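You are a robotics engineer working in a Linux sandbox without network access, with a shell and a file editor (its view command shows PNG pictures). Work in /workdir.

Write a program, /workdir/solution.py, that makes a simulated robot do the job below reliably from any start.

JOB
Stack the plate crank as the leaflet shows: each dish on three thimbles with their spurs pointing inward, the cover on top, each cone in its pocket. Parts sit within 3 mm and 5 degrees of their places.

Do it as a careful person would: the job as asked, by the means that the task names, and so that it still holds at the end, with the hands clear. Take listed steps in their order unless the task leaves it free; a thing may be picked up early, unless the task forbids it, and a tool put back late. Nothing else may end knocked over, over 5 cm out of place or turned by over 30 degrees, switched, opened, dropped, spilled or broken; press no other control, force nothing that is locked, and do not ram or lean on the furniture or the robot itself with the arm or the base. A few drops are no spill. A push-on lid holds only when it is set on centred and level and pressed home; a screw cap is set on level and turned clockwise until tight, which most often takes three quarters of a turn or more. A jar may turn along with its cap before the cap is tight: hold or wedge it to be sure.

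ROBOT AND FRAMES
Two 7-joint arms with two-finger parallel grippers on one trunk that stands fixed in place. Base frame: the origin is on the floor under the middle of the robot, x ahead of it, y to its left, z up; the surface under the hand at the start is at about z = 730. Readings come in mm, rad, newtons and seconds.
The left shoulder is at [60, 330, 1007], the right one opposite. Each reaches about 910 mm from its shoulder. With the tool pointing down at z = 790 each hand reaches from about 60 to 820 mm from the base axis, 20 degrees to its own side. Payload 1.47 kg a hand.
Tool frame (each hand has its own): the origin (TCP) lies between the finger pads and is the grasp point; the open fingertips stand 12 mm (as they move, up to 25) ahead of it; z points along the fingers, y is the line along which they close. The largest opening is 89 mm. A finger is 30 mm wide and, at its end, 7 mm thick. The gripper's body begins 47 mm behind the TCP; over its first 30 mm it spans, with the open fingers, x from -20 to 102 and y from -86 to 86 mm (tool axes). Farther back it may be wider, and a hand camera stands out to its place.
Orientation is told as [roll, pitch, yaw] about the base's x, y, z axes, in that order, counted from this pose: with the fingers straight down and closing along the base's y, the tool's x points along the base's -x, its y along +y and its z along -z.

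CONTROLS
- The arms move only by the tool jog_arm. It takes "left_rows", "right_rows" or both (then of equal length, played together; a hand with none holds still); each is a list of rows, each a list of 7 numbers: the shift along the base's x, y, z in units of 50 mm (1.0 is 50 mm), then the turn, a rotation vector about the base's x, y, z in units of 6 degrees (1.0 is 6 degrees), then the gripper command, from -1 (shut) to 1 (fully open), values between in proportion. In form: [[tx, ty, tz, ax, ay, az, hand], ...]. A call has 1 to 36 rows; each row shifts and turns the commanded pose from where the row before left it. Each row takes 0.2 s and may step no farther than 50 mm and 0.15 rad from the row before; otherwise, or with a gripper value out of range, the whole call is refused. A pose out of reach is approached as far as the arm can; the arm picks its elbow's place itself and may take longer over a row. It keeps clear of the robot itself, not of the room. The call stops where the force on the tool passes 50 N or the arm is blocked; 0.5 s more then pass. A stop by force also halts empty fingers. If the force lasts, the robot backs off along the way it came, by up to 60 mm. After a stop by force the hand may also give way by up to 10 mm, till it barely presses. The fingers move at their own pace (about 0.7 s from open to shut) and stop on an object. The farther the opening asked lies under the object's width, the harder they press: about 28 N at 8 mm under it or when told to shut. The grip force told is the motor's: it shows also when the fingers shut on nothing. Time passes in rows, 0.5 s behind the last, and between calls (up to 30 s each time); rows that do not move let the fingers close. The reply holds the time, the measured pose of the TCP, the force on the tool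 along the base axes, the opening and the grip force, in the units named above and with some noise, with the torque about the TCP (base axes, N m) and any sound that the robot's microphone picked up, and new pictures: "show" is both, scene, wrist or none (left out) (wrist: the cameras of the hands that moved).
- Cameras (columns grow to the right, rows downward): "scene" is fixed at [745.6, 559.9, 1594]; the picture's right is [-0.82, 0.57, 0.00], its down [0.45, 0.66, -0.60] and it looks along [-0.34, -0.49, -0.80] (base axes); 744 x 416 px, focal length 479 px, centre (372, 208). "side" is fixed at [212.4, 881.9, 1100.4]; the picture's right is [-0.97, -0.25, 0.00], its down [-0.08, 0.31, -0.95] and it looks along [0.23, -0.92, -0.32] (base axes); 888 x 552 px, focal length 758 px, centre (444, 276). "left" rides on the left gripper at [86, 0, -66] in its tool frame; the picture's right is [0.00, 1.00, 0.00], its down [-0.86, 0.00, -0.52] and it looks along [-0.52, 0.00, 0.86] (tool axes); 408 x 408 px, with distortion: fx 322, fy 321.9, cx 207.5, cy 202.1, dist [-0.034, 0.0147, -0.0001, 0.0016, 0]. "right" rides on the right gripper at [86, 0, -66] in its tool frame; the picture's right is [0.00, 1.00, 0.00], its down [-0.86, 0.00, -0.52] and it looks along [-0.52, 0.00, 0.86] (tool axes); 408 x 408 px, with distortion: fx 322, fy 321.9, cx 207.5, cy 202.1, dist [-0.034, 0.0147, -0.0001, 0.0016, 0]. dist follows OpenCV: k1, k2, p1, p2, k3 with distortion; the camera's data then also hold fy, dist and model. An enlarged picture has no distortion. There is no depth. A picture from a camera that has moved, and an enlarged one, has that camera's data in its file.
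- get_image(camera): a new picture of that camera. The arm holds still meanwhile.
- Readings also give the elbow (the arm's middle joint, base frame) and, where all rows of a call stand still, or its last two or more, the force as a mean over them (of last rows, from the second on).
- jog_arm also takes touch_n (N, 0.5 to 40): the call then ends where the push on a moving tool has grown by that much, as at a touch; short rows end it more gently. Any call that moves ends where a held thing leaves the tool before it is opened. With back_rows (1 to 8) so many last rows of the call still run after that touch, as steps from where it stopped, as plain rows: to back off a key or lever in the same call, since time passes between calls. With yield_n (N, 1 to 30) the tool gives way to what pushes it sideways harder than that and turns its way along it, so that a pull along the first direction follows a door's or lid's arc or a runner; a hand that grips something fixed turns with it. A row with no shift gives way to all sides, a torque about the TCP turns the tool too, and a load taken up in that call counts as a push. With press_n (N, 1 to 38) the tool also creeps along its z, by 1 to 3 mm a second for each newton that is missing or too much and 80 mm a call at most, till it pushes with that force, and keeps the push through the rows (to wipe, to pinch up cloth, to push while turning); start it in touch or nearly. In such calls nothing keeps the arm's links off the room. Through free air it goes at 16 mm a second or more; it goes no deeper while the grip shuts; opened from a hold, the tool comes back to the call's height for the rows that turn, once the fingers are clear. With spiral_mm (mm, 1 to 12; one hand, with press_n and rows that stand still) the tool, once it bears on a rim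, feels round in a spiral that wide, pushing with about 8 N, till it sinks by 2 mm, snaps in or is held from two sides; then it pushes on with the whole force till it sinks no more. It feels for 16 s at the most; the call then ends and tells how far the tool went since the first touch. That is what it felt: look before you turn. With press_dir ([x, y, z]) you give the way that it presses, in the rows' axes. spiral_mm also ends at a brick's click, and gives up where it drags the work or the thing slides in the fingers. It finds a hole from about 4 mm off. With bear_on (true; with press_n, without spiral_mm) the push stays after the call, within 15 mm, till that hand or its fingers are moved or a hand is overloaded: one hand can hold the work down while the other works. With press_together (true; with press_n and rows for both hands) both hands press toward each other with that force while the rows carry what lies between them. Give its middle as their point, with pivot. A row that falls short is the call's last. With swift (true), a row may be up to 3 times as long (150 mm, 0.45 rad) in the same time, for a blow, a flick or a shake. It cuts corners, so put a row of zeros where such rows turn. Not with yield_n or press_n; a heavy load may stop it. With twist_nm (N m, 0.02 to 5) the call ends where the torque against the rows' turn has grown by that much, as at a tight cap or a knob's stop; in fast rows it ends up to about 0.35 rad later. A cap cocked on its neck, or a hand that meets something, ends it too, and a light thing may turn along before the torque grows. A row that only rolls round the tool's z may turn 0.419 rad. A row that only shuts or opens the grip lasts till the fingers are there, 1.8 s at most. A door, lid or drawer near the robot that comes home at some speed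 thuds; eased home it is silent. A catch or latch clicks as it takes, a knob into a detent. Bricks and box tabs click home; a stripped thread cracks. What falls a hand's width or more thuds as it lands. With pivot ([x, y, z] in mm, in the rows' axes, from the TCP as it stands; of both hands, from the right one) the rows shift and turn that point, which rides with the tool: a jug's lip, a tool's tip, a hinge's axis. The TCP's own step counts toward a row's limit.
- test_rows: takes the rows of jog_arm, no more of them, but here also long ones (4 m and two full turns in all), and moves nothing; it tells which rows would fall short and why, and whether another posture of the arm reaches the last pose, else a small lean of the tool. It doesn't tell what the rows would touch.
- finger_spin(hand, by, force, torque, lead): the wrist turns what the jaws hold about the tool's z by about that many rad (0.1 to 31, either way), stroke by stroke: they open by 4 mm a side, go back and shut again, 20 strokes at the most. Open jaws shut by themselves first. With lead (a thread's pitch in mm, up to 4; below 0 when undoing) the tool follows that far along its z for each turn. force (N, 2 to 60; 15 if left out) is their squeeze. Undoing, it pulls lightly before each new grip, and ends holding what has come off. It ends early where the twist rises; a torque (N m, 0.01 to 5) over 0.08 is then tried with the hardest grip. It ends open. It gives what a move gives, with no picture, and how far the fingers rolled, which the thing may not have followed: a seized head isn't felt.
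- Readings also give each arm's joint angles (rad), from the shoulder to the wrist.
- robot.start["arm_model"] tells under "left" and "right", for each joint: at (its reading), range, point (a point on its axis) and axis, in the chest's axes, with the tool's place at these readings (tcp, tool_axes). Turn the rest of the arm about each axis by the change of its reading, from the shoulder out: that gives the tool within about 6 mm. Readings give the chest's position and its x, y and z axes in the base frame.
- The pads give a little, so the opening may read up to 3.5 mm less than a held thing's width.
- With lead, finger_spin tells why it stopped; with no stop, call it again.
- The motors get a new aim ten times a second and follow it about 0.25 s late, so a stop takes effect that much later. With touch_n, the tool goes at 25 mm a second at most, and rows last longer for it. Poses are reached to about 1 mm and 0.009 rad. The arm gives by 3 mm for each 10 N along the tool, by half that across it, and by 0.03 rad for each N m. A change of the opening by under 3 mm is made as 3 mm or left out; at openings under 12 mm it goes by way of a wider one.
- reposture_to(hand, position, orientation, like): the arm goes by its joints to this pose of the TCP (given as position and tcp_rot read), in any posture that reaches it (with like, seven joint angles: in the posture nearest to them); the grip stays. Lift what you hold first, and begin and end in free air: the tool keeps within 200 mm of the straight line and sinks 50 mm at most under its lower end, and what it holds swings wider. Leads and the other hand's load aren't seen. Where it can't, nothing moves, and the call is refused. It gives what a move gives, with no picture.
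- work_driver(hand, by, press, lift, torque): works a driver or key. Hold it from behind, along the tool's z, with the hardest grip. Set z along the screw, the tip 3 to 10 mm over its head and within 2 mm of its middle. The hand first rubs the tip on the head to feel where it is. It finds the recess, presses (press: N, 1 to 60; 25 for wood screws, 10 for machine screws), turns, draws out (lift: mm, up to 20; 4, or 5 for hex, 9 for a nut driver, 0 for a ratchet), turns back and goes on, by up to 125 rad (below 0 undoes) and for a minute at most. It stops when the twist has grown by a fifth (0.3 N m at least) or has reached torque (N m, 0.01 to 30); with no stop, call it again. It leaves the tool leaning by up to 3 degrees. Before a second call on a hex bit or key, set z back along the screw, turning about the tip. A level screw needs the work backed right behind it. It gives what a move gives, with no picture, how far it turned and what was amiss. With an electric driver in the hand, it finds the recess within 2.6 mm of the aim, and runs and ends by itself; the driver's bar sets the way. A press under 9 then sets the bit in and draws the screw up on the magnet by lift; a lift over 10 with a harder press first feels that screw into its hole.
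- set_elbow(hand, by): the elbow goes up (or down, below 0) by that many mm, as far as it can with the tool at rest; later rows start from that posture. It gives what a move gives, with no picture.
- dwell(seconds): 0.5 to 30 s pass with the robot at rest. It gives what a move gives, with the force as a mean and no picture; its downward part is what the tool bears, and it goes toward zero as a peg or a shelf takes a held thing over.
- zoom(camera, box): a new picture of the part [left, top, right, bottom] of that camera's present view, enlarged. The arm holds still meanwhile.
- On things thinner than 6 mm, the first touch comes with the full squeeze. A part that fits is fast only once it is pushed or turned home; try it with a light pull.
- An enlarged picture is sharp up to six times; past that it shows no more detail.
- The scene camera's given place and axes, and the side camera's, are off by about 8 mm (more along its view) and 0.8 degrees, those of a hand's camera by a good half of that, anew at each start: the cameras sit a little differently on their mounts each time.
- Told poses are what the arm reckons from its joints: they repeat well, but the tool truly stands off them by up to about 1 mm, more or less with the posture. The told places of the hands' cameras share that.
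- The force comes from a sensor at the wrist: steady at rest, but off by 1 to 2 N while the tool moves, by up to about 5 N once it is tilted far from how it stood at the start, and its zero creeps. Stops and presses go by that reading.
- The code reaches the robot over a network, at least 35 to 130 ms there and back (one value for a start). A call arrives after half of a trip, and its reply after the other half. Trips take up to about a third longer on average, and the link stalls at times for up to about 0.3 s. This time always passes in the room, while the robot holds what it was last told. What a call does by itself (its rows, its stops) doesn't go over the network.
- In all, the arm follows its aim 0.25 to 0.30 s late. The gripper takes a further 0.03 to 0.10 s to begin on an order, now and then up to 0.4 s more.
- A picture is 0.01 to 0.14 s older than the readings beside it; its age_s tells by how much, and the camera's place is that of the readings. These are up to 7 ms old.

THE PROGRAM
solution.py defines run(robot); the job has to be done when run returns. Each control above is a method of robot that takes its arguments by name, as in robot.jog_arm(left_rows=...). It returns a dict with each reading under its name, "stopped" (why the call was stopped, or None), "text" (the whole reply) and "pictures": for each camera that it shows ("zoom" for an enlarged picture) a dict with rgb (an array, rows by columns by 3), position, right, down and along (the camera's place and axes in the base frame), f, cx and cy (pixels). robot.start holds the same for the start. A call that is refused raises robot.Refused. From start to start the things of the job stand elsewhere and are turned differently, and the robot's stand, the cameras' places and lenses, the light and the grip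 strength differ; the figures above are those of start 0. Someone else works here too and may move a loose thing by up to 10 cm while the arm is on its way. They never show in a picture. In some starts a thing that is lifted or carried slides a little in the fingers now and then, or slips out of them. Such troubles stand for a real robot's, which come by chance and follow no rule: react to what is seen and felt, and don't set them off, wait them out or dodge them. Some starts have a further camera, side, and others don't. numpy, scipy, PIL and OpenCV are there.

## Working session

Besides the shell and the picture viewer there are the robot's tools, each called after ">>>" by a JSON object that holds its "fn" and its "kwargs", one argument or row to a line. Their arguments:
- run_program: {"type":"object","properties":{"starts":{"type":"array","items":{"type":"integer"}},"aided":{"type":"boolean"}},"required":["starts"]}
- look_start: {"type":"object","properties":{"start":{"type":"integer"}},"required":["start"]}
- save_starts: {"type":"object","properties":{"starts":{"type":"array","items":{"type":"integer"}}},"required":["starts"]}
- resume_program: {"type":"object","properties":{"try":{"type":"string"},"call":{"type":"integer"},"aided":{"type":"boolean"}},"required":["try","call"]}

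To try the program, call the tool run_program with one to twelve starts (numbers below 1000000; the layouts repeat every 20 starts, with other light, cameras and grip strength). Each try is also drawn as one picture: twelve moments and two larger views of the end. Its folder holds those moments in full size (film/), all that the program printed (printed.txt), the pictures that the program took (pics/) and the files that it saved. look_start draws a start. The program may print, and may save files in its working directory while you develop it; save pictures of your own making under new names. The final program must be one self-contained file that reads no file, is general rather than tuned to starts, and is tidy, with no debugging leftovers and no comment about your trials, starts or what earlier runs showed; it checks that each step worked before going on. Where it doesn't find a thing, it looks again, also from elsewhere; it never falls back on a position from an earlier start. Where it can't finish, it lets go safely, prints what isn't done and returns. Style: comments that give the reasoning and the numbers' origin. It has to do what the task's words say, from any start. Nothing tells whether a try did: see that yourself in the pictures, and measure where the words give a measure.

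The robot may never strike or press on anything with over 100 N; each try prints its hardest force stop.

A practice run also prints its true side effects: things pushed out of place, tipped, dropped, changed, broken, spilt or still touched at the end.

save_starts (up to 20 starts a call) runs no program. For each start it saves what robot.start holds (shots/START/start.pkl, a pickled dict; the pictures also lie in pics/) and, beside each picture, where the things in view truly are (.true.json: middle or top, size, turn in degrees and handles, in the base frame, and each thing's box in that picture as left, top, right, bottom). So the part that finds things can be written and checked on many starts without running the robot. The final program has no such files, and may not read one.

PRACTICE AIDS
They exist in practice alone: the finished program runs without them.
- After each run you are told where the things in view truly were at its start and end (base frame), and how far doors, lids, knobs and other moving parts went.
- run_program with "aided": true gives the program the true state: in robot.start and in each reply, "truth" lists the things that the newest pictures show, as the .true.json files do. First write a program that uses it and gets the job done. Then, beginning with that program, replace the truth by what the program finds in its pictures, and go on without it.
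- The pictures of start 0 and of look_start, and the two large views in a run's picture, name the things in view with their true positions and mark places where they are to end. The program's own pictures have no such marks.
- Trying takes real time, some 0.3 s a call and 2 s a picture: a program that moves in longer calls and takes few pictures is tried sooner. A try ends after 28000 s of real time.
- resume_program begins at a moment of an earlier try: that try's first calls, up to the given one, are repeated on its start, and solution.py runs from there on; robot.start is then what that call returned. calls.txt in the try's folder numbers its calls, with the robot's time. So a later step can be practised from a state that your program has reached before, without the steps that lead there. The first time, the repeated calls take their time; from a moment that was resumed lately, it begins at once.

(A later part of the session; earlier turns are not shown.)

>>> {"fn": "run_program", "kwargs": {
  "starts": [107,101,102,103,104,105],
  "aided": true
}}

```text
start 107: the program ran to its end; ended at 2458 s after 1318 calls; force stops 0; side effects: none; picture: runs/037_start107/film.png
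truly, at the start (base frame, mm): crank base middle [542.0, -58.0, 754.0], turned -176.0 degrees; kiln thimble middle [403.0, -33.0, 761.0], turned 156.0 degrees; kiln thimble middle [359.0, -205.0, 761.0], turned 56.0 degrees; kiln thimble middle [426.0, -235.0, 761.0], turned 15.0 degrees; glazed dish middle [390.0, 235.0, 750.0], turned -90.0 degrees; kiln thimble middle [354.0, -97.0, 761.0], turned 4.0 degrees; kiln thimble middle [515.0, -243.0, 761.0], turned 91.0 degrees; kiln thimble middle [401.0, -143.0, 761.0], turned 173.0 degrees; glazed dish middle [515.0, 105.0, 750.0], turned -90.0 degrees; kiln thimble middle [381.0, -378.0, 761.0], turned 162.0 degrees; kiln thimble middle [491.0, -493.0, 761.0], turned 162.0 degrees; kiln thimble middle [654.0, -388.0, 761.0], turned 95.0 degrees; glazed dish middle [390.0, 105.0, 750.0], turned -90.0 degrees; kiln thimble middle [404.0, -481.0, 761.0], turned 178.0 degrees; kiln thimble middle [514.0, -346.0, 761.0], turned 18.0 degrees; kiln thimble middle [559.0, -433.0, 761.0], turned -160.0 degrees
truly, at the end (base frame, mm): crank base middle [542.0, -59.0, 754.0], turned -176.0 degrees; kiln thimble middle [584.0, -46.0, 807.0], turned 125.0 degrees; kiln thimble middle [548.0, -122.0, 777.0], turned 4.0 degrees; kiln thimble middle [466.0, -207.0, 755.0], turned -155.0 degrees; glazed dish middle [543.0, -73.0, 775.0], turned -123.0 degrees; kiln thimble middle [500.0, -52.0, 777.0], turned -116.0 degrees; kiln thimble middle [544.0, -87.0, 780.0], turned 53.0 degrees; kiln thimble middle [547.0, -122.0, 807.0], turned 7.0 degrees; glazed dish middle [445.0, -209.0, 750.0], turned 100.0 degrees; kiln thimble middle [584.0, -45.0, 777.0], turned 120.0 degrees; kiln thimble middle [491.0, -493.0, 761.0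], turned 162.0 degrees; kiln thimble middle [654.0, -388.0, 761.0], turned 95.0 degrees; glazed dish middle [390.0, 105.0, 750.0], turned -90.0 degrees; kiln thimble middle [404.0, -481.0, 761.0], turned 178.0 degrees; kiln thimble middle [500.0, -52.0, 807.0], turned -116.0 degrees; kiln thimble middle [559.0, -433.0, 761.0], turned -160.0 degrees
[141] Trying again: blue dish dropped on purpose 130.
[261] Trying again: green dish dropped on purpose 9.
[276] The blue dish has to be set anew.
[276] The thimble has to be set anew.
[276] The thimble has to be set anew.
[276] The thimble has to be set anew.
[368] The thimble has to be set anew.
[486] Trying again: the fingers met something 29 mm above the green dish.
[500] Trying again: the fingers met something 28 mm above the green dish.
[539] The thimble stopped 12.2 mm above its seat; aiming again.
[544] The thimble stopped 11.4 mm above its seat; aiming again.
[549] The thimble stopped 11.4 mm above its seat; aiming again.
[549] Trying again: the thimble won't go home.
[564] The thimble has to be set anew.
[564] The green dish has to be set anew.
[638] The thimble has to be set anew.
[638] The blue dish has to be set anew.
[638] The thimble has to be set anew.
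[638] The thimble has to be set anew.
[741] Trying again: the blue dish isn't where it was seen.
[801] Trying again: the thimble isn't where it was seen.
[881] The thimble stopped 8.9 mm above its seat; aiming again.
[882] Trying again: the right hand ended 4 mm from its goal (out of reach).
[896] The thimble has to be set anew.
[896] The green dish has to be set anew.
[918] The thimble has to be set anew.
[918] The thimble has to be set anew.
[997] The thimble has to be set anew.
[997] The thimble has to be set anew.
[997] The blue dish has to be set anew.
[1081] Trying again: the fingers met something 20 mm above the blue dish.
[1181] Trying again: the green dish isn't where it was seen.
[1194] Trying again: the hands have no way to take the thimble.
[1206] Trying again: the hands have no way to take the thimble.
[1218] Trying again: the hands have no way to take the thimble.
[1230] Trying again: the hands have no way to take the thimble.
[1242] Trying again: the hands have no way to take the thimble.
[1254] Trying again: the hands have no way to take the thimble.
[1266] Trying again: the hands have no way to take the thimble.
[1279] Trying again: the hands have no way to take the thimble.
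[1291] Trying again: the hands have no way to take the thimble.
[1304] Trying again: the hands have no way to take the thimble.
[1316] Trying again: the hands have no way to take the thimble.
[1316] Stopping: too many tries have failed. Not done: green dish, thimble, thimble, thimble, pink dish, thimble, thimble, thimble, white dish, cover, orange cone, yellow cone, purple cone

start 101: the program ran to its end; ended at 513 s after 335 calls; force stops 3, the hardest at 54 N; side effects: thimble is still touched; picture: runs/037_start101/film.png
truly, at the start (base frame, mm): crank base middle [376.0, 40.0, 754.0], turned 93.0 degrees; kiln thimble middle [245.0, -158.0, 761.0], turned 15.0 degrees; kiln thimble middle [383.0, -91.0, 761.0], turned -19.0 degrees; kiln thimble middle [266.0, -88.0, 761.0], turned 95.0 degrees; glazed dish middle [267.0, 408.0, 750.0], turned 108.0 degrees; kiln thimble middle [297.0, -219.0, 761.0], turned 39.0 degrees; kiln thimble middle [355.0, -224.0, 761.0], turned 143.0 degrees; kiln thimble middle [458.0, -222.0, 761.0], turned 43.0 degrees; glazed dish middle [415.0, 205.0, 750.0], turned -90.0 degrees; kiln thimble middle [277.0, -293.0, 761.0], turned 117.0 degrees; kiln thimble middle [366.0, -317.0, 761.0], turned 118.0 degrees; kiln thimble middle [475.0, -372.0, 761.0], turned 77.0 degrees; glazed dish middle [290.0, 205.0, 750.0], turned -90.0 degrees; kiln thimble middle [567.0, -304.0, 761.0], turned 158.0 degrees; kiln thimble middle [280.0, -383.0, 761.0], turned 134.0 degrees; kiln thimble middle [557.0, -389.0, 761.0], turned 78.0 degrees
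truly, at the end (base frame, mm): crank base middle [376.0, 40.0, 754.0], turned 92.0 degrees; kiln thimble middle [388.0, -2.0, 777.0], turned 33.0 degrees; kiln thimble middle [385.0, 83.0, 777.0], turned 158.0 degrees; kiln thimble middle [312.0, 37.0, 777.0], turned -87.0 degrees; glazed dish middle [360.0, 37.0, 775.0], turned 132.0 degrees; kiln thimble middle [312.0, 37.0, 807.0], turned -87.0 degrees; kiln thimble middle [351.0, -479.0, 984.0], turned -177.0 degrees; kiln thimble middle [388.0, -2.0, 807.0], turned 32.0 degrees; glazed dish middle [305.0, 148.0, 761.0], turned -62.0 degrees; kiln thimble middle [277.0, -293.0, 761.0], turned 117.0 degrees; kiln thimble middle [366.0, -317.0, 761.0], turned 118.0 degrees; kiln thimble middle [475.0, -372.0, 761.0], turned 77.0 degrees; glazed dish middle [289.0, 208.0, 750.0], turned -87.0 degrees; kiln thimble middle [567.0, -304.0, 761.0], turned 158.0 degrees; kiln thimble middle [280.0, -383.0, 761.0], turned 134.0 degrees; kiln thimble middle [557.0, -389.0, 761.0], turned 78.0 degrees
[136] Trying again: blue dish dropped on purpose 14.
[263] Trying again: green dish dropped on purpose 76.
[279] The thimble has to be set anew.
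[290] Trying again: the right hand ended 14 mm from its goal (out of reach).
[294] Trying again: the right hand ended 11 mm from its goal (out of reach).
[298] Trying again: the right hand ended 12 mm from its goal (stopped in row 2 (right hand): the force on the tool passed its limit at 51 N (the readings are from after the stop); the commanded pose is now the measured one).
[302] Trying again: the right hand ended 11 mm from its goal (out of reach).
[306] Trying again: the right hand ended 11 mm from its goal (out of reach).
[309] Trying again: the right hand ended 12 mm from its goal (stopped in row 2 (right hand): the force on the tool passed its limit at 53 N (the readings are from after the stop); the commanded pose is now the measured one).
[313] Trying again: the right hand ended 11 mm from its goal (out of reach).
[317] Trying again: the right hand ended 11 mm from its goal (out of reach).
[319] Trying again: the right hand ended 5 mm from its goal (out of reach).
[323] Trying again: the right hand ended 11 mm from its goal (stopped in row 2 (right hand): the force on the tool passed its limit at 54 N (the readings are from after the stop); the commanded pose is now the measured one).
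[327] Trying again: the right hand ended 11 mm from its goal (out of reach).
[327] Stopping: too many tries have failed. Not done: thimble, green dish, thimble, thimble, thimble, pink dish, thimble, thimble, thimble, white dish, cover, orange cone, yellow cone, purple cone
[330] While clearing the hands: the right hand ended 11 mm from its goal (out of reach).
[333] While clearing the hands: the right hand ended 11 mm from its goal (out of reach).

start 102: the program ran to its end; ended at 2009 s after 1232 calls; force stops 0; side effects: none; picture: runs/037_start102/film.png
truly, at the start (base frame, mm): crank base middle [417.0, -185.0, 754.0], turned -90.0 degrees; kiln thimble middle [319.0, -329.0, 761.0], turned 140.0 degrees; kiln thimble middle [430.0, -365.0, 761.0], turned 27.0 degrees; kiln thimble middle [498.0, -370.0, 761.0], turned 96.0 degrees; glazed dish middle [285.0, 110.0, 750.0], turned 180.0 degrees; kiln thimble middle [327.0, -419.0, 761.0], turned 106.0 degrees; kiln thimble middle [405.0, -424.0, 761.0], turned 143.0 degrees; kiln thimble middle [478.0, -423.0, 761.0], turned 130.0 degrees; glazed dish middle [465.0, 5.0, 750.0], turned -90.0 degrees; kiln thimble middle [625.0, -480.0, 761.0], turned -79.0 degrees; kiln thimble middle [323.0, -556.0, 761.0], turned 140.0 degrees; kiln thimble middle [463.0, -492.0, 761.0], turned -158.0 degrees; glazed dish middle [340.0, 5.0, 750.0], turned -90.0 degrees; kiln thimble middle [588.0, -575.0, 761.0], turned -109.0 degrees; kiln thimble middle [330.0, -471.0, 761.0], turned 49.0 degrees; kiln thimble middle [452.0, -576.0, 761.0], turned 177.0 degrees
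truly, at the end (base frame, mm): crank base middle [416.0, -185.0, 754.0], turned -90.0 degrees; kiln thimble middle [584.0, -385.0, 761.0], turned -90.0 degrees; kiln thimble middle [335.0, -385.0, 761.0], turned -88.0 degrees; kiln thimble middle [506.0, -317.0, 761.0], turned -149.0 degrees; glazed dish middle [351.0, -561.0, 750.0], turned -112.0 degrees; kiln thimble middle [481.0, -185.0, 777.0], turned 89.0 degrees; kiln thimble middle [335.0, 140.0, 761.0], turned -92.0 degrees; kiln thimble middle [584.0, -285.0, 761.0], turned -90.0 degrees; glazed dish middle [400.0, 40.0, 750.0], turned 19.0 degrees; kiln thimble middle [448.0, -411.0, 763.0], turned 122.0 degrees; kiln thimble middle [535.0, -33.0, 761.0], turned -80.0 degrees; kiln thimble middle [436.0, -78.0, 751.0], turned 98.0 degrees; glazed dish middle [425.0, -385.0, 750.0], turned -85.0 degrees; kiln thimble middle [588.0, -575.0, 761.0], turned -109.0 degrees; kiln thimble middle [334.0, -460.0, 761.0], turned -90.0 degrees; kiln thimble middle [452.0, -576.0, 761.0], turned 177.0 degrees
[85] Trying again: the thimble isn't where it was seen.
[160] Trying again: blue dish dropped on purpose 25.
[175] The thimble has to be set anew.
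[175] The thimble has to be set anew.
[175] The thimble has to be set anew.
[413] Trying again: green dish dropped on purpose 138.
[430] The blue dish has to be set anew.
[430] The thimble has to be set anew.
[430] The thimble has to be set anew.
[430] The thimble has to be set anew.
[525] The thimble has to be set anew.
[726] Trying again: pink dish dropped on purpose 15.
[744] The green dish has to be set anew.
[744] The thimble has to be set anew.
[744] The thimble has to be set anew.
[744] The thimble has to be set anew.
[765] Trying again: the thimble doesn't show the same way twice.
[772] The blue dish has to be set anew.
[772] The thimble has to be set anew.
[772] The thimble has to be set anew.
[772] The thimble has to be set anew.
[794] Trying again: the thimble doesn't show the same way twice.
[824] Trying again: the thimble doesn't show the same way twice.
[839] Trying again: the fingers met something 7 mm above the thimble.
[866] Trying again: the thimble doesn't show the same way twice.
[893] Trying again: the thimble doesn't show the same way twice.
[918] Trying again: the thimble doesn't show the same way twice.
[942] Trying again: the thimble doesn't show the same way twice.
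[975] The thimble has to be set anew.
[997] The thimble has to be set anew.
[1004] Trying again: the fingers met something 16 mm above the pink dish.
[1018] Trying again: the fingers met something 6 mm above the pink dish.
[1230] Trying again: the thimble isn't where it was seen.
[1230] Stopping: too many tries have failed. Not done: thimble, thimble, blue dish, thimble, thimble, thimble, green dish, thimble, thimble, thimble, pink dish, thimble, thimble, thimble, white dish, cover, orange cone, yellow cone, purple cone

start 103: the program ran to its end; ended at 642 s after 344 calls; force stops 0; side effects: none; picture: runs/037_start103/film.png
truly, at the start (base frame, mm): crank base middle [454.0, -105.0, 754.0], turned -7.0 degrees; kiln thimble middle [355.0, -343.0, 761.0], turned 145.0 degrees; kiln thimble middle [373.0, -284.0, 761.0], turned 82.0 degrees; kiln thimble middle [597.0, -172.0, 761.0], turned -118.0 degrees; glazed dish middle [382.0, 233.0, 750.0], turned 90.0 degrees; kiln thimble middle [405.0, -359.0, 761.0], turned -7.0 degrees; kiln thimble middle [475.0, -363.0, 761.0], turned 12.0 degrees; kiln thimble middle [535.0, -302.0, 761.0], turned 143.0 degrees; glazed dish middle [524.0, 58.0, 750.0], turned -91.0 degrees; kiln thimble middle [374.0, -436.0, 761.0], turned 116.0 degrees; kiln thimble middle [506.0, -439.0, 761.0], turned 172.0 degrees; kiln thimble middle [627.0, -540.0, 761.0], turned 152.0 degrees; glazed dish middle [399.0, 61.0, 750.0], turned -91.0 degrees; kiln thimble middle [556.0, -435.0, 761.0], turned 160.0 degrees; kiln thimble middle [662.0, -460.0, 761.0], turned -104.0 degrees; kiln thimble middle [339.0, -515.0, 761.0], turned 163.0 degrees
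truly, at the end (base frame, mm): crank base middle [454.0, -104.0, 754.0], turned -7.0 degrees; kiln thimble middle [355.0, -343.0, 761.0], turned 145.0 degrees; kiln thimble middle [638.0, -161.0, 761.0], turned -90.0 degrees; kiln thimble middle [495.0, -120.0, 777.0], turned 53.0 degrees; glazed dish middle [608.0, -34.0, 750.0], turned 34.0 degrees; kiln thimble middle [405.0, -359.0, 761.0], turned -7.0 degrees; kiln thimble middle [475.0, -363.0, 761.0], turned 12.0 degrees; kiln thimble middle [421.0, -134.0, 767.0], turned -99.0 degrees; glazed dish middle [524.0, 58.0, 750.0], turned -91.0 degrees; kiln thimble middle [374.0, -436.0, 761.0], turned 116.0 degrees; kiln thimble middle [506.0, -439.0, 761.0], turned 172.0 degrees; kiln thimble middle [627.0, -540.0, 761.0], turned 152.0 degrees; glazed dish middle [399.0, 61.0, 750.0], turned -91.0 degrees; kiln thimble middle [556.0, -435.0, 761.0], turned 160.0 degrees; kiln thimble middle [662.0, -460.0, 761.0], turned -104.0 degrees; kiln thimble middle [339.0, -515.0, 761.0], turned 163.0 degrees
[143] Trying again: blue dish dropped on purpose 22.
[159] The thimble has to be set anew.
[159] The thimble has to be set anew.
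[211] Trying again: the hands have no way to take the thimble.
[224] Trying again: the hands have no way to take the thimble.
[246] Trying again: the hands have no way to take the thimble.
[258] Trying again: the hands have no way to take the thimble.
[270] Trying again: the hands have no way to take the thimble.
[282] Trying again: the hands have no way to take the thimble.
[294] Trying again: the hands have no way to take the thimble.
[306] Trying again: the hands have no way to take the thimble.
[318] Trying again: the hands have no way to take the thimble.
[330] Trying again: the hands have no way to take the thimble.
[342] Trying again: the hands have no way to take the thimble.
[342] Stopping: too many tries have failed. Not done: thimble, thimble, blue dish, thimble, thimble, thimble, green dish, thimble, thimble, thimble, pink dish, thimble, thimble, thimble, white dish, cover, orange cone, yellow cone, purple cone

start 104: the program ran to its end; ended at 2173 s after 1138 calls; force stops 0; side effects: thimble on the floor; picture: runs/037_start104/film.png
truly, at the start (base frame, mm): crank base middle [495.0, -95.0, 754.0], turned 21.0 degrees; kiln thimble middle [426.0, -246.0, 761.0], turned 95.0 degrees; kiln thimble middle [637.0, -69.0, 761.0], turned -178.0 degrees; kiln thimble middle [585.0, -320.0, 761.0], turned -168.0 degrees; glazed dish middle [431.0, 301.0, 750.0], turned 8.0 degrees; kiln thimble middle [647.0, -296.0, 761.0], turned -119.0 degrees; kiln thimble middle [501.0, -282.0, 761.0], turned 173.0 degrees; kiln thimble middle [483.0, -339.0, 761.0], turned 157.0 degrees; glazed dish middle [565.0, 105.0, 750.0], turned -90.0 degrees; kiln thimble middle [411.0, -376.0, 761.0], turned 151.0 degrees; kiln thimble middle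 [507.0, -405.0, 761.0], turned 103.0 degrees; kiln thimble middle [558.0, -412.0, 761.0], turned -169.0 degrees; glazed dish middle [440.0, 105.0, 750.0], turned -90.0 degrees; kiln thimble middle [411.0, -472.0, 761.0], turned -132.0 degrees; kiln thimble middle [652.0, -350.0, 761.0], turned -140.0 degrees; kiln thimble middle [602.0, -437.0, 761.0], turned -168.0 degrees
truly, at the end (base frame, mm): crank base middle [495.0, -95.0, 754.0], turned 21.0 degrees; kiln thimble middle [461.0, -119.0, 807.0], turned -40.0 degrees; kiln thimble middle [539.0, -90.0, 777.0], turned 83.0 degrees; kiln thimble middle [460.0, -121.0, 777.0], turned -39.0 degrees; glazed dish middle [491.0, -82.0, 775.0], turned -179.0 degrees; kiln thimble middle [473.0, -37.0, 807.0], turned -159.0 degrees; kiln thimble middle [473.0, -36.0, 837.0], turned -158.0 degrees; kiln thimble middle [498.0, -96.0, 810.0], turned -82.0 degrees; glazed dish middle [491.0, -82.0, 805.0], turned 26.0 degrees; kiln thimble middle [540.0, -89.0, 837.0], turned 81.0 degrees; kiln thimble middle [466.0, 113.0, 9.0], turned 91.0 degrees; kiln thimble middle [540.0, -89.0, 807.0], turned 82.0 degrees; glazed dish middle [650.0, 115.0, 750.0], turned 3.0 degrees; kiln thimble middle [411.0, -472.0, 761.0], turned -132.0 degrees; kiln thimble middle [473.0, -36.0, 777.0], turned -160.0 degrees; kiln thimble middle [602.0, -437.0, 761.0], turned -168.0 degrees
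[138] Trying again: blue dish dropped on purpose 146.
[263] Trying again: green dish dropped on purpose 11.
[279] The blue dish has to be set anew.
[279] The thimble has to be set anew.
[279] The thimble has to be set anew.
[279] The thimble has to be set anew.
[285] Trying again: the fingers met something 22 mm above the green dish.
[292] The thimble has to be set anew.
[584] Trying again: pink dish dropped on purpose 112.
[599] The thimble has to be set anew.
[599] The thimble has to be set anew.
[599] The thimble has to be set anew.
[630] The thimble has to be set anew.
[630] The green dish has to be set anew.
[651] The thimble has to be set anew.
[651] The blue dish has to be set anew.
[651] The thimble has to be set anew.
[651] The thimble has to be set anew.
[727] Trying again: the fingers met something 7 mm above the blue dish.
[1000] Trying again: the thimble isn't where it was seen.
[1012] Trying again: the hands have no way to take the thimble.
[1024] Trying again: the hands have no way to take the thimble.
[1036] Trying again: the hands have no way to take the thimble.
[1049] Trying again: the hands have no way to take the thimble.
[1061] Trying again: the hands have no way to take the thimble.
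[1074] Trying again: the hands have no way to take the thimble.
[1086] Trying again: the hands have no way to take the thimble.
[1099] Trying again: the hands have no way to take the thimble.
[1111] Trying again: the hands have no way to take the thimble.
[1124] Trying again: the hands have no way to take the thimble.
[1136] Trying again: the hands have no way to take the thimble.
[1136] Stopping: too many tries have failed. Not done: thimble, pink dish, thimble, thimble, thimble, white dish, cover, orange cone, yellow cone, purple cone

start 105: the program ran to its end; ended at 2641 s after 1416 calls; force stops 0; side effects: none; picture: runs/037_start105/film.png
truly, at the start (base frame, mm): crank base middle [366.0, -85.0, 754.0], turned -90.0 degrees; kiln thimble middle [415.0, -220.0, 761.0], turned 8.0 degrees; kiln thimble middle [353.0, -251.0, 761.0], turned 132.0 degrees; kiln thimble middle [486.0, -217.0, 761.0], turned -135.0 degrees; glazed dish middle [257.0, 261.0, 750.0], turned -89.0 degrees; kiln thimble middle [292.0, -297.0, 761.0], turned 115.0 degrees; kiln thimble middle [375.0, -316.0, 761.0], turned 90.0 degrees; kiln thimble middle [438.0, -308.0, 761.0], turned 63.0 degrees; glazed dish middle [415.0, 105.0, 750.0], turned -90.0 degrees; kiln thimble middle [277.0, -393.0, 761.0], turned 117.0 degrees; kiln thimble middle [463.0, -443.0, 761.0], turned 130.0 degrees; kiln thimble middle [549.0, -381.0, 761.0], turned -22.0 degrees; glazed dish middle [301.0, 98.0, 750.0], turned -173.0 degrees; kiln thimble middle [239.0, -479.0, 761.0], turned -122.0 degrees; kiln thimble middle [353.0, -440.0, 761.0], turned -52.0 degrees; kiln thimble middle [439.0, -376.0, 761.0], turned 165.0 degrees
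truly, at the end (base frame, mm): crank base middle [367.0, -85.0, 754.0], turned -90.0 degrees; kiln thimble middle [357.0, -43.0, 777.0], turned -151.0 degrees; kiln thimble middle [430.0, -85.0, 777.0], turned 90.0 degrees; kiln thimble middle [356.0, -128.0, 777.0], turned -30.0 degrees; glazed dish middle [382.0, -86.0, 775.0], turned -104.0 degrees; kiln thimble middle [356.0, -128.0, 807.0], turned -29.0 degrees; kiln thimble middle [431.0, -85.0, 807.0], turned 90.0 degrees; kiln thimble middle [431.0, -86.0, 837.0], turned 90.0 degrees; glazed dish middle [381.0, -86.0, 805.0], turned -57.0 degrees; kiln thimble middle [358.0, -43.0, 807.0], turned -150.0 degrees; kiln thimble middle [357.0, -128.0, 867.0], turned -30.0 degrees; kiln thimble middle [313.0, -104.0, 772.0], turned -81.0 degrees; glazed dish middle [382.0, -86.0, 835.0], turned 81.0 degrees; kiln thimble middle [431.0, -85.0, 867.0], turned 89.0 degrees; kiln thimble middle [358.0, -43.0, 837.0], turned -150.0 degrees; kiln thimble middle [357.0, -128.0, 837.0], turned -30.0 degrees
[139] Trying again: blue dish dropped on purpose 5.
[156] The thimble has to be set anew.
[156] The thimble has to be set anew.
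[156] The thimble has to be set anew.
[162] Trying again: the fingers met something 33 mm above the blue dish.
[423] Trying again: green dish dropped on purpose 101.
[472] Trying again: the right hand ended 1 mm from its goal (stopped in row 2 (right hand): the held thing left the tool; the commanded pose is now the measured one).
[578] Trying again: pink dish dropped on purpose 102.
[595] The green dish has to be set anew.
[595] The thimble has to be set anew.
[595] The thimble has to be set anew.
[595] The thimble has to be set anew.
[616] The thimble has to be set anew.
[874] Trying again: the thimble isn't where it was seen.
[894] Trying again: the yellow cone isn't where it was seen.
[941] Trying again: the thimble isn't where it was seen.
[992] Trying again: the thimble isn't where it was seen.
[1041] Trying again: the thimble isn't where it was seen.
[1063] Trying again: the thimble isn't where it was seen.
[1116] Trying again: the thimble isn't where it was seen.
[1169] Trying again: the thimble isn't where it was seen.
[1227] Trying again: the thimble isn't where it was seen.
[1279] Trying again: the thimble isn't where it was seen.
[1329] Trying again: the thimble isn't where it was seen.
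[1413] Trying again: the left hand ended 38 mm from its goal (stopped in row 9 (left hand): the arm was blocked (arm near the robot's body); the commanded pose is now the measured one).
[1413] Stopping: too many tries have failed. Not done: thimble, white dish, cover, orange cone, yellow cone, purple cone
```

```bash
cd /workdir; awk '/green dish dropped/{f=1} f' runs/037_start101/debug.txt | grep -v "short" | cut -c1-260 | head -50
```

```text
[263 412s] !! Trying again: green dish dropped on purpose 76.
[264 412s]   fingers 0 0.0 [ 0.2  0.2 -0.3]
[265 414s]   fingers 18 18.9 [ 0.2  0.  -0.3]
[272 421s]   propped v52 dish q0.58 (289.9,205.6,740.6) y0.3 t1.2 d(-2.1,3.9,-9.4|1.1,0.3,0.3) n7
[272 421s] stock 1s white dish [416. 366. 741.], cover [519. 286. 742.], orange cone [ 506. -302.  742.], purple cone [ 558. -171.  743.], yellow cone [ 418. -360.  742.], thimble [ 286. -377.  742.], thimble [ 285. -289.  742.], thimble [ 484. -374.  742.], t
[272 421s]   TRUTH mble(25,-42,35)y0 mble(25,43,35)y5 mble(-50,-0,35)y0 dish(-2,-2,33) mble(-50,-0,65)y0 mble(25,43,65)y4 mble(25,-42,65)y-1 dish(-53,107,19)t166 dish(-65,169,8)
[279 428s]   measure_stack v55 base q0.61 L8645 (361.6,38.9,742.4) y2.6 t0.0 d(0.0,-0.3,0.4|0.0,0.0,0.1)
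[279 428s]   measure_stack v55 base q0.61 L8645 (361.6,38.9,742.4) y2.6 t0.0 d(0.0,-0.3,0.4|0.0,0.0,0.1)
[279 428s]   measure_stack v55 base q0.61 L8643 (361.6,38.9,742.4) y2.6 t0.0 d(-0.0,-0.0,0.0|0.0,0.0,0.0)
[279 428s]   misfit v55 blue dish q0.77 (360.5,36.7,767.3) y-117.4 t0.6 d(-1.1,-2.3,-0.1|0.3,0.4,0.0) n1
[279 428s]   misfit v55 thimble q0.57 (388.5,91.4,788.4) y-112.9 t0.5 d(0.3,1.0,-0.0|-0.2,0.4,4.4) n24
[279 428s]   misfit v55 thimble q0.49 (303.7,36.1,788.3) y2.2 t0.2 d(0.1,-0.1,-0.1|0.2,-0.0,-0.4) n24
[279 428s]   misfit v55 thimble q0.56 (392.9,-9.8,788.1) y122.1 t0.3 d(0.1,0.1,-0.3|-0.1,0.3,-0.5) n24
[279 428s] !! The thimble has to be set anew.
[279 428s]   propped v55 dish q0.29 (294.6,203.4,752.5) y-0.4 t9.0 d(3.5,-3.9,2.5|6.0,-6.6,-0.0) n7
[279 428s]   propped v55 thimble q0.58 (392.8,-9.9,788.1) y121.4 t0.6 d(-0.9,0.2,-1.9|-0.2,0.6,1.4) n7
[279 428s]   propped v55 thimble q0.21 (494.4,188.8,832.1) y109.6 t6.2 d(4.7,-3.6,2.1|-3.5,-5.1,4.7) n7
[279 428s]   propped v55 thimble q0.34 (437.2,235.5,838.7) y3.9 t31.1 d(4.6,10.2,8.7|28.4,-12.7,7.2) n7
[279 428s]   propped v55 thimble q0.22 (502.9,202.5,803.6) y106.1 t7.5 d(1.3,1.1,-2.4|-5.4,5.2,0.9) n7
[279 428s]   propped v55 thimble q0.18 (536.1,163.0,829.7) y-121.9 t17.4 d(11.9,-3.9,-0.3|-9.9,-14.3,-1.7) n7
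[279 428s]   propped v55 thimble q0.56 (388.3,91.5,788.4) y-112.1 t0.9 d(0.6,-0.4,-1.6|0.0,0.9,-7.1) n7
[279 428s]   propped v55 thimble q0.29 (529.8,220.9,780.3) y120.9 t29.0 d(10.2,6.0,6.3|15.9,-24.3,0.5) n7
[279 428s]   propped v55 thimble q0.19 (530.7,-143.3,795.3) y72.6 t29.4 d(11.0,-4.2,5.3|-14.1,-25.8,-0.7) n7
[279 428s]   propped v55 thimble q0.19 (517.7,-132.9,812.8) y74.4 t11.5 d(7.1,-1.3,6.8|-2.6,-11.2,-0.6) n7
[279 428s]   propped v55 thimble q0.48 (303.7,36.4,787.5) y0.4 t0.6 d(0.0,-0.0,-2.5|0.3,-0.5,0.4) n7
[279 428s] stock 6s white dish [416. 366. 741.], cover [519. 286. 742.], orange cone [ 506. -302.  742.], purple cone [ 558. -171.  743.], yellow cone [ 418. -360.  742.], thimble [ 286. -377.  742.], thimble [ 285. -289.  742.], thimble [ 484. -374.  742.], t
[279 428s] reviewed 12s
[279 428s]   TRUTH mble(25,-42,35)y0 mble(25,43,35)y5 mble(-50,-0,35)y0 dish(-2,-2,33) mble(-50,-0,65)y0 mble(25,43,65)y4 mble(25,-42,65)y-1 dish(-53,107,19)t166 dish(-65,169,8)
[279 428s] plan thimble (388.4,91.5,788.3) y-112.6 t0.6 NONE 0.0s
[280 428s] plan thimble (388.4,91.5,788.3) y-112.6 t0.6 right cost 0.2 to (275.4,165.8,742.0) y0.0 t0.0 L1/0 w22 az60 lean0 at[ 0.  0. 37.] tw -105/-7 0.2s
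[283 443s]   sight v58 thimble q0.59 (389.1,91.7,788.1) y-113.1 t0.1 d(0.7,0.3,-0.2|0.1,-0.5,-0.4) n18
[285 448s]   feel False d(0.3,-0.1,0.4|0.1,0.0,-0.0) [ 0.4  0.2 -0.4] 36.8
[286 449s]   fingers 0 22.1 [ 0.2 -0.2 -0.2]
[290 456s] !! Trying again: the right hand ended 14 mm from its goal (out of reach).
[291 457s]   fingers 0 22.1 [-2.5 -3.  21.6]
[294 461s] !! Trying again: the right hand ended 11 mm from its goal (out of reach).
[295 461s]   fingers 0 21.6 [-1.8 -2.1 36.5]
[298 465s] STOP stopped in row 2 (right hand): the force on the tool passed its limit at 51 N (the readings are from after the stop); the commanded pose is now the measured one [([275.2, 170.4, 810.0], 21.6)]
[298 465s] !! Trying again: the right hand ended 12 mm from its goal (stopped in row 2 (right hand): the force on the tool passed its limit at 51 N (the readings are from after the stop); the commanded pose is now the measured one).
[299 466s]   fingers 0 21.6 [ 0.  -0.7  2.9]
[302 470s] !! Trying again: the right hand ended 11 mm from its goal (out of reach).
[303 471s]   fingers 0 21.6 [-1.9 -4.4 19.9]
[306 475s] !! Trying again: the right hand ended 11 mm from its goal (out of reach).
[307 476s]   fingers 0 21.6 [-3.4  0.5 33.4]
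[309 478s] STOP stopped in row 2 (right hand): the force on the tool passed its limit at 53 N (the readings are from after the stop); the commanded pose is now the measured one [([278.0, 166.8, 810.3], 21.6)]
[309 478s] !! Trying again: the right hand ended 12 mm from its goal (stopped in row 2 (right hand): the force on the tool passed its limit at 53 N (the readings are from after the stop); the commanded pose is now the measured one).
[310 479s]   fingers 0 21.6 [-0.2 -0.9  3.4]
[313 484s] !! Trying again: the right hand ended 11 mm from its goal (out of reach).
[314 485s]   fingers 0 21.6 [-1.2 -2.9 19.4]
[317 489s] !! Trying again: the right hand ended 11 mm from its goal (out of reach).
```

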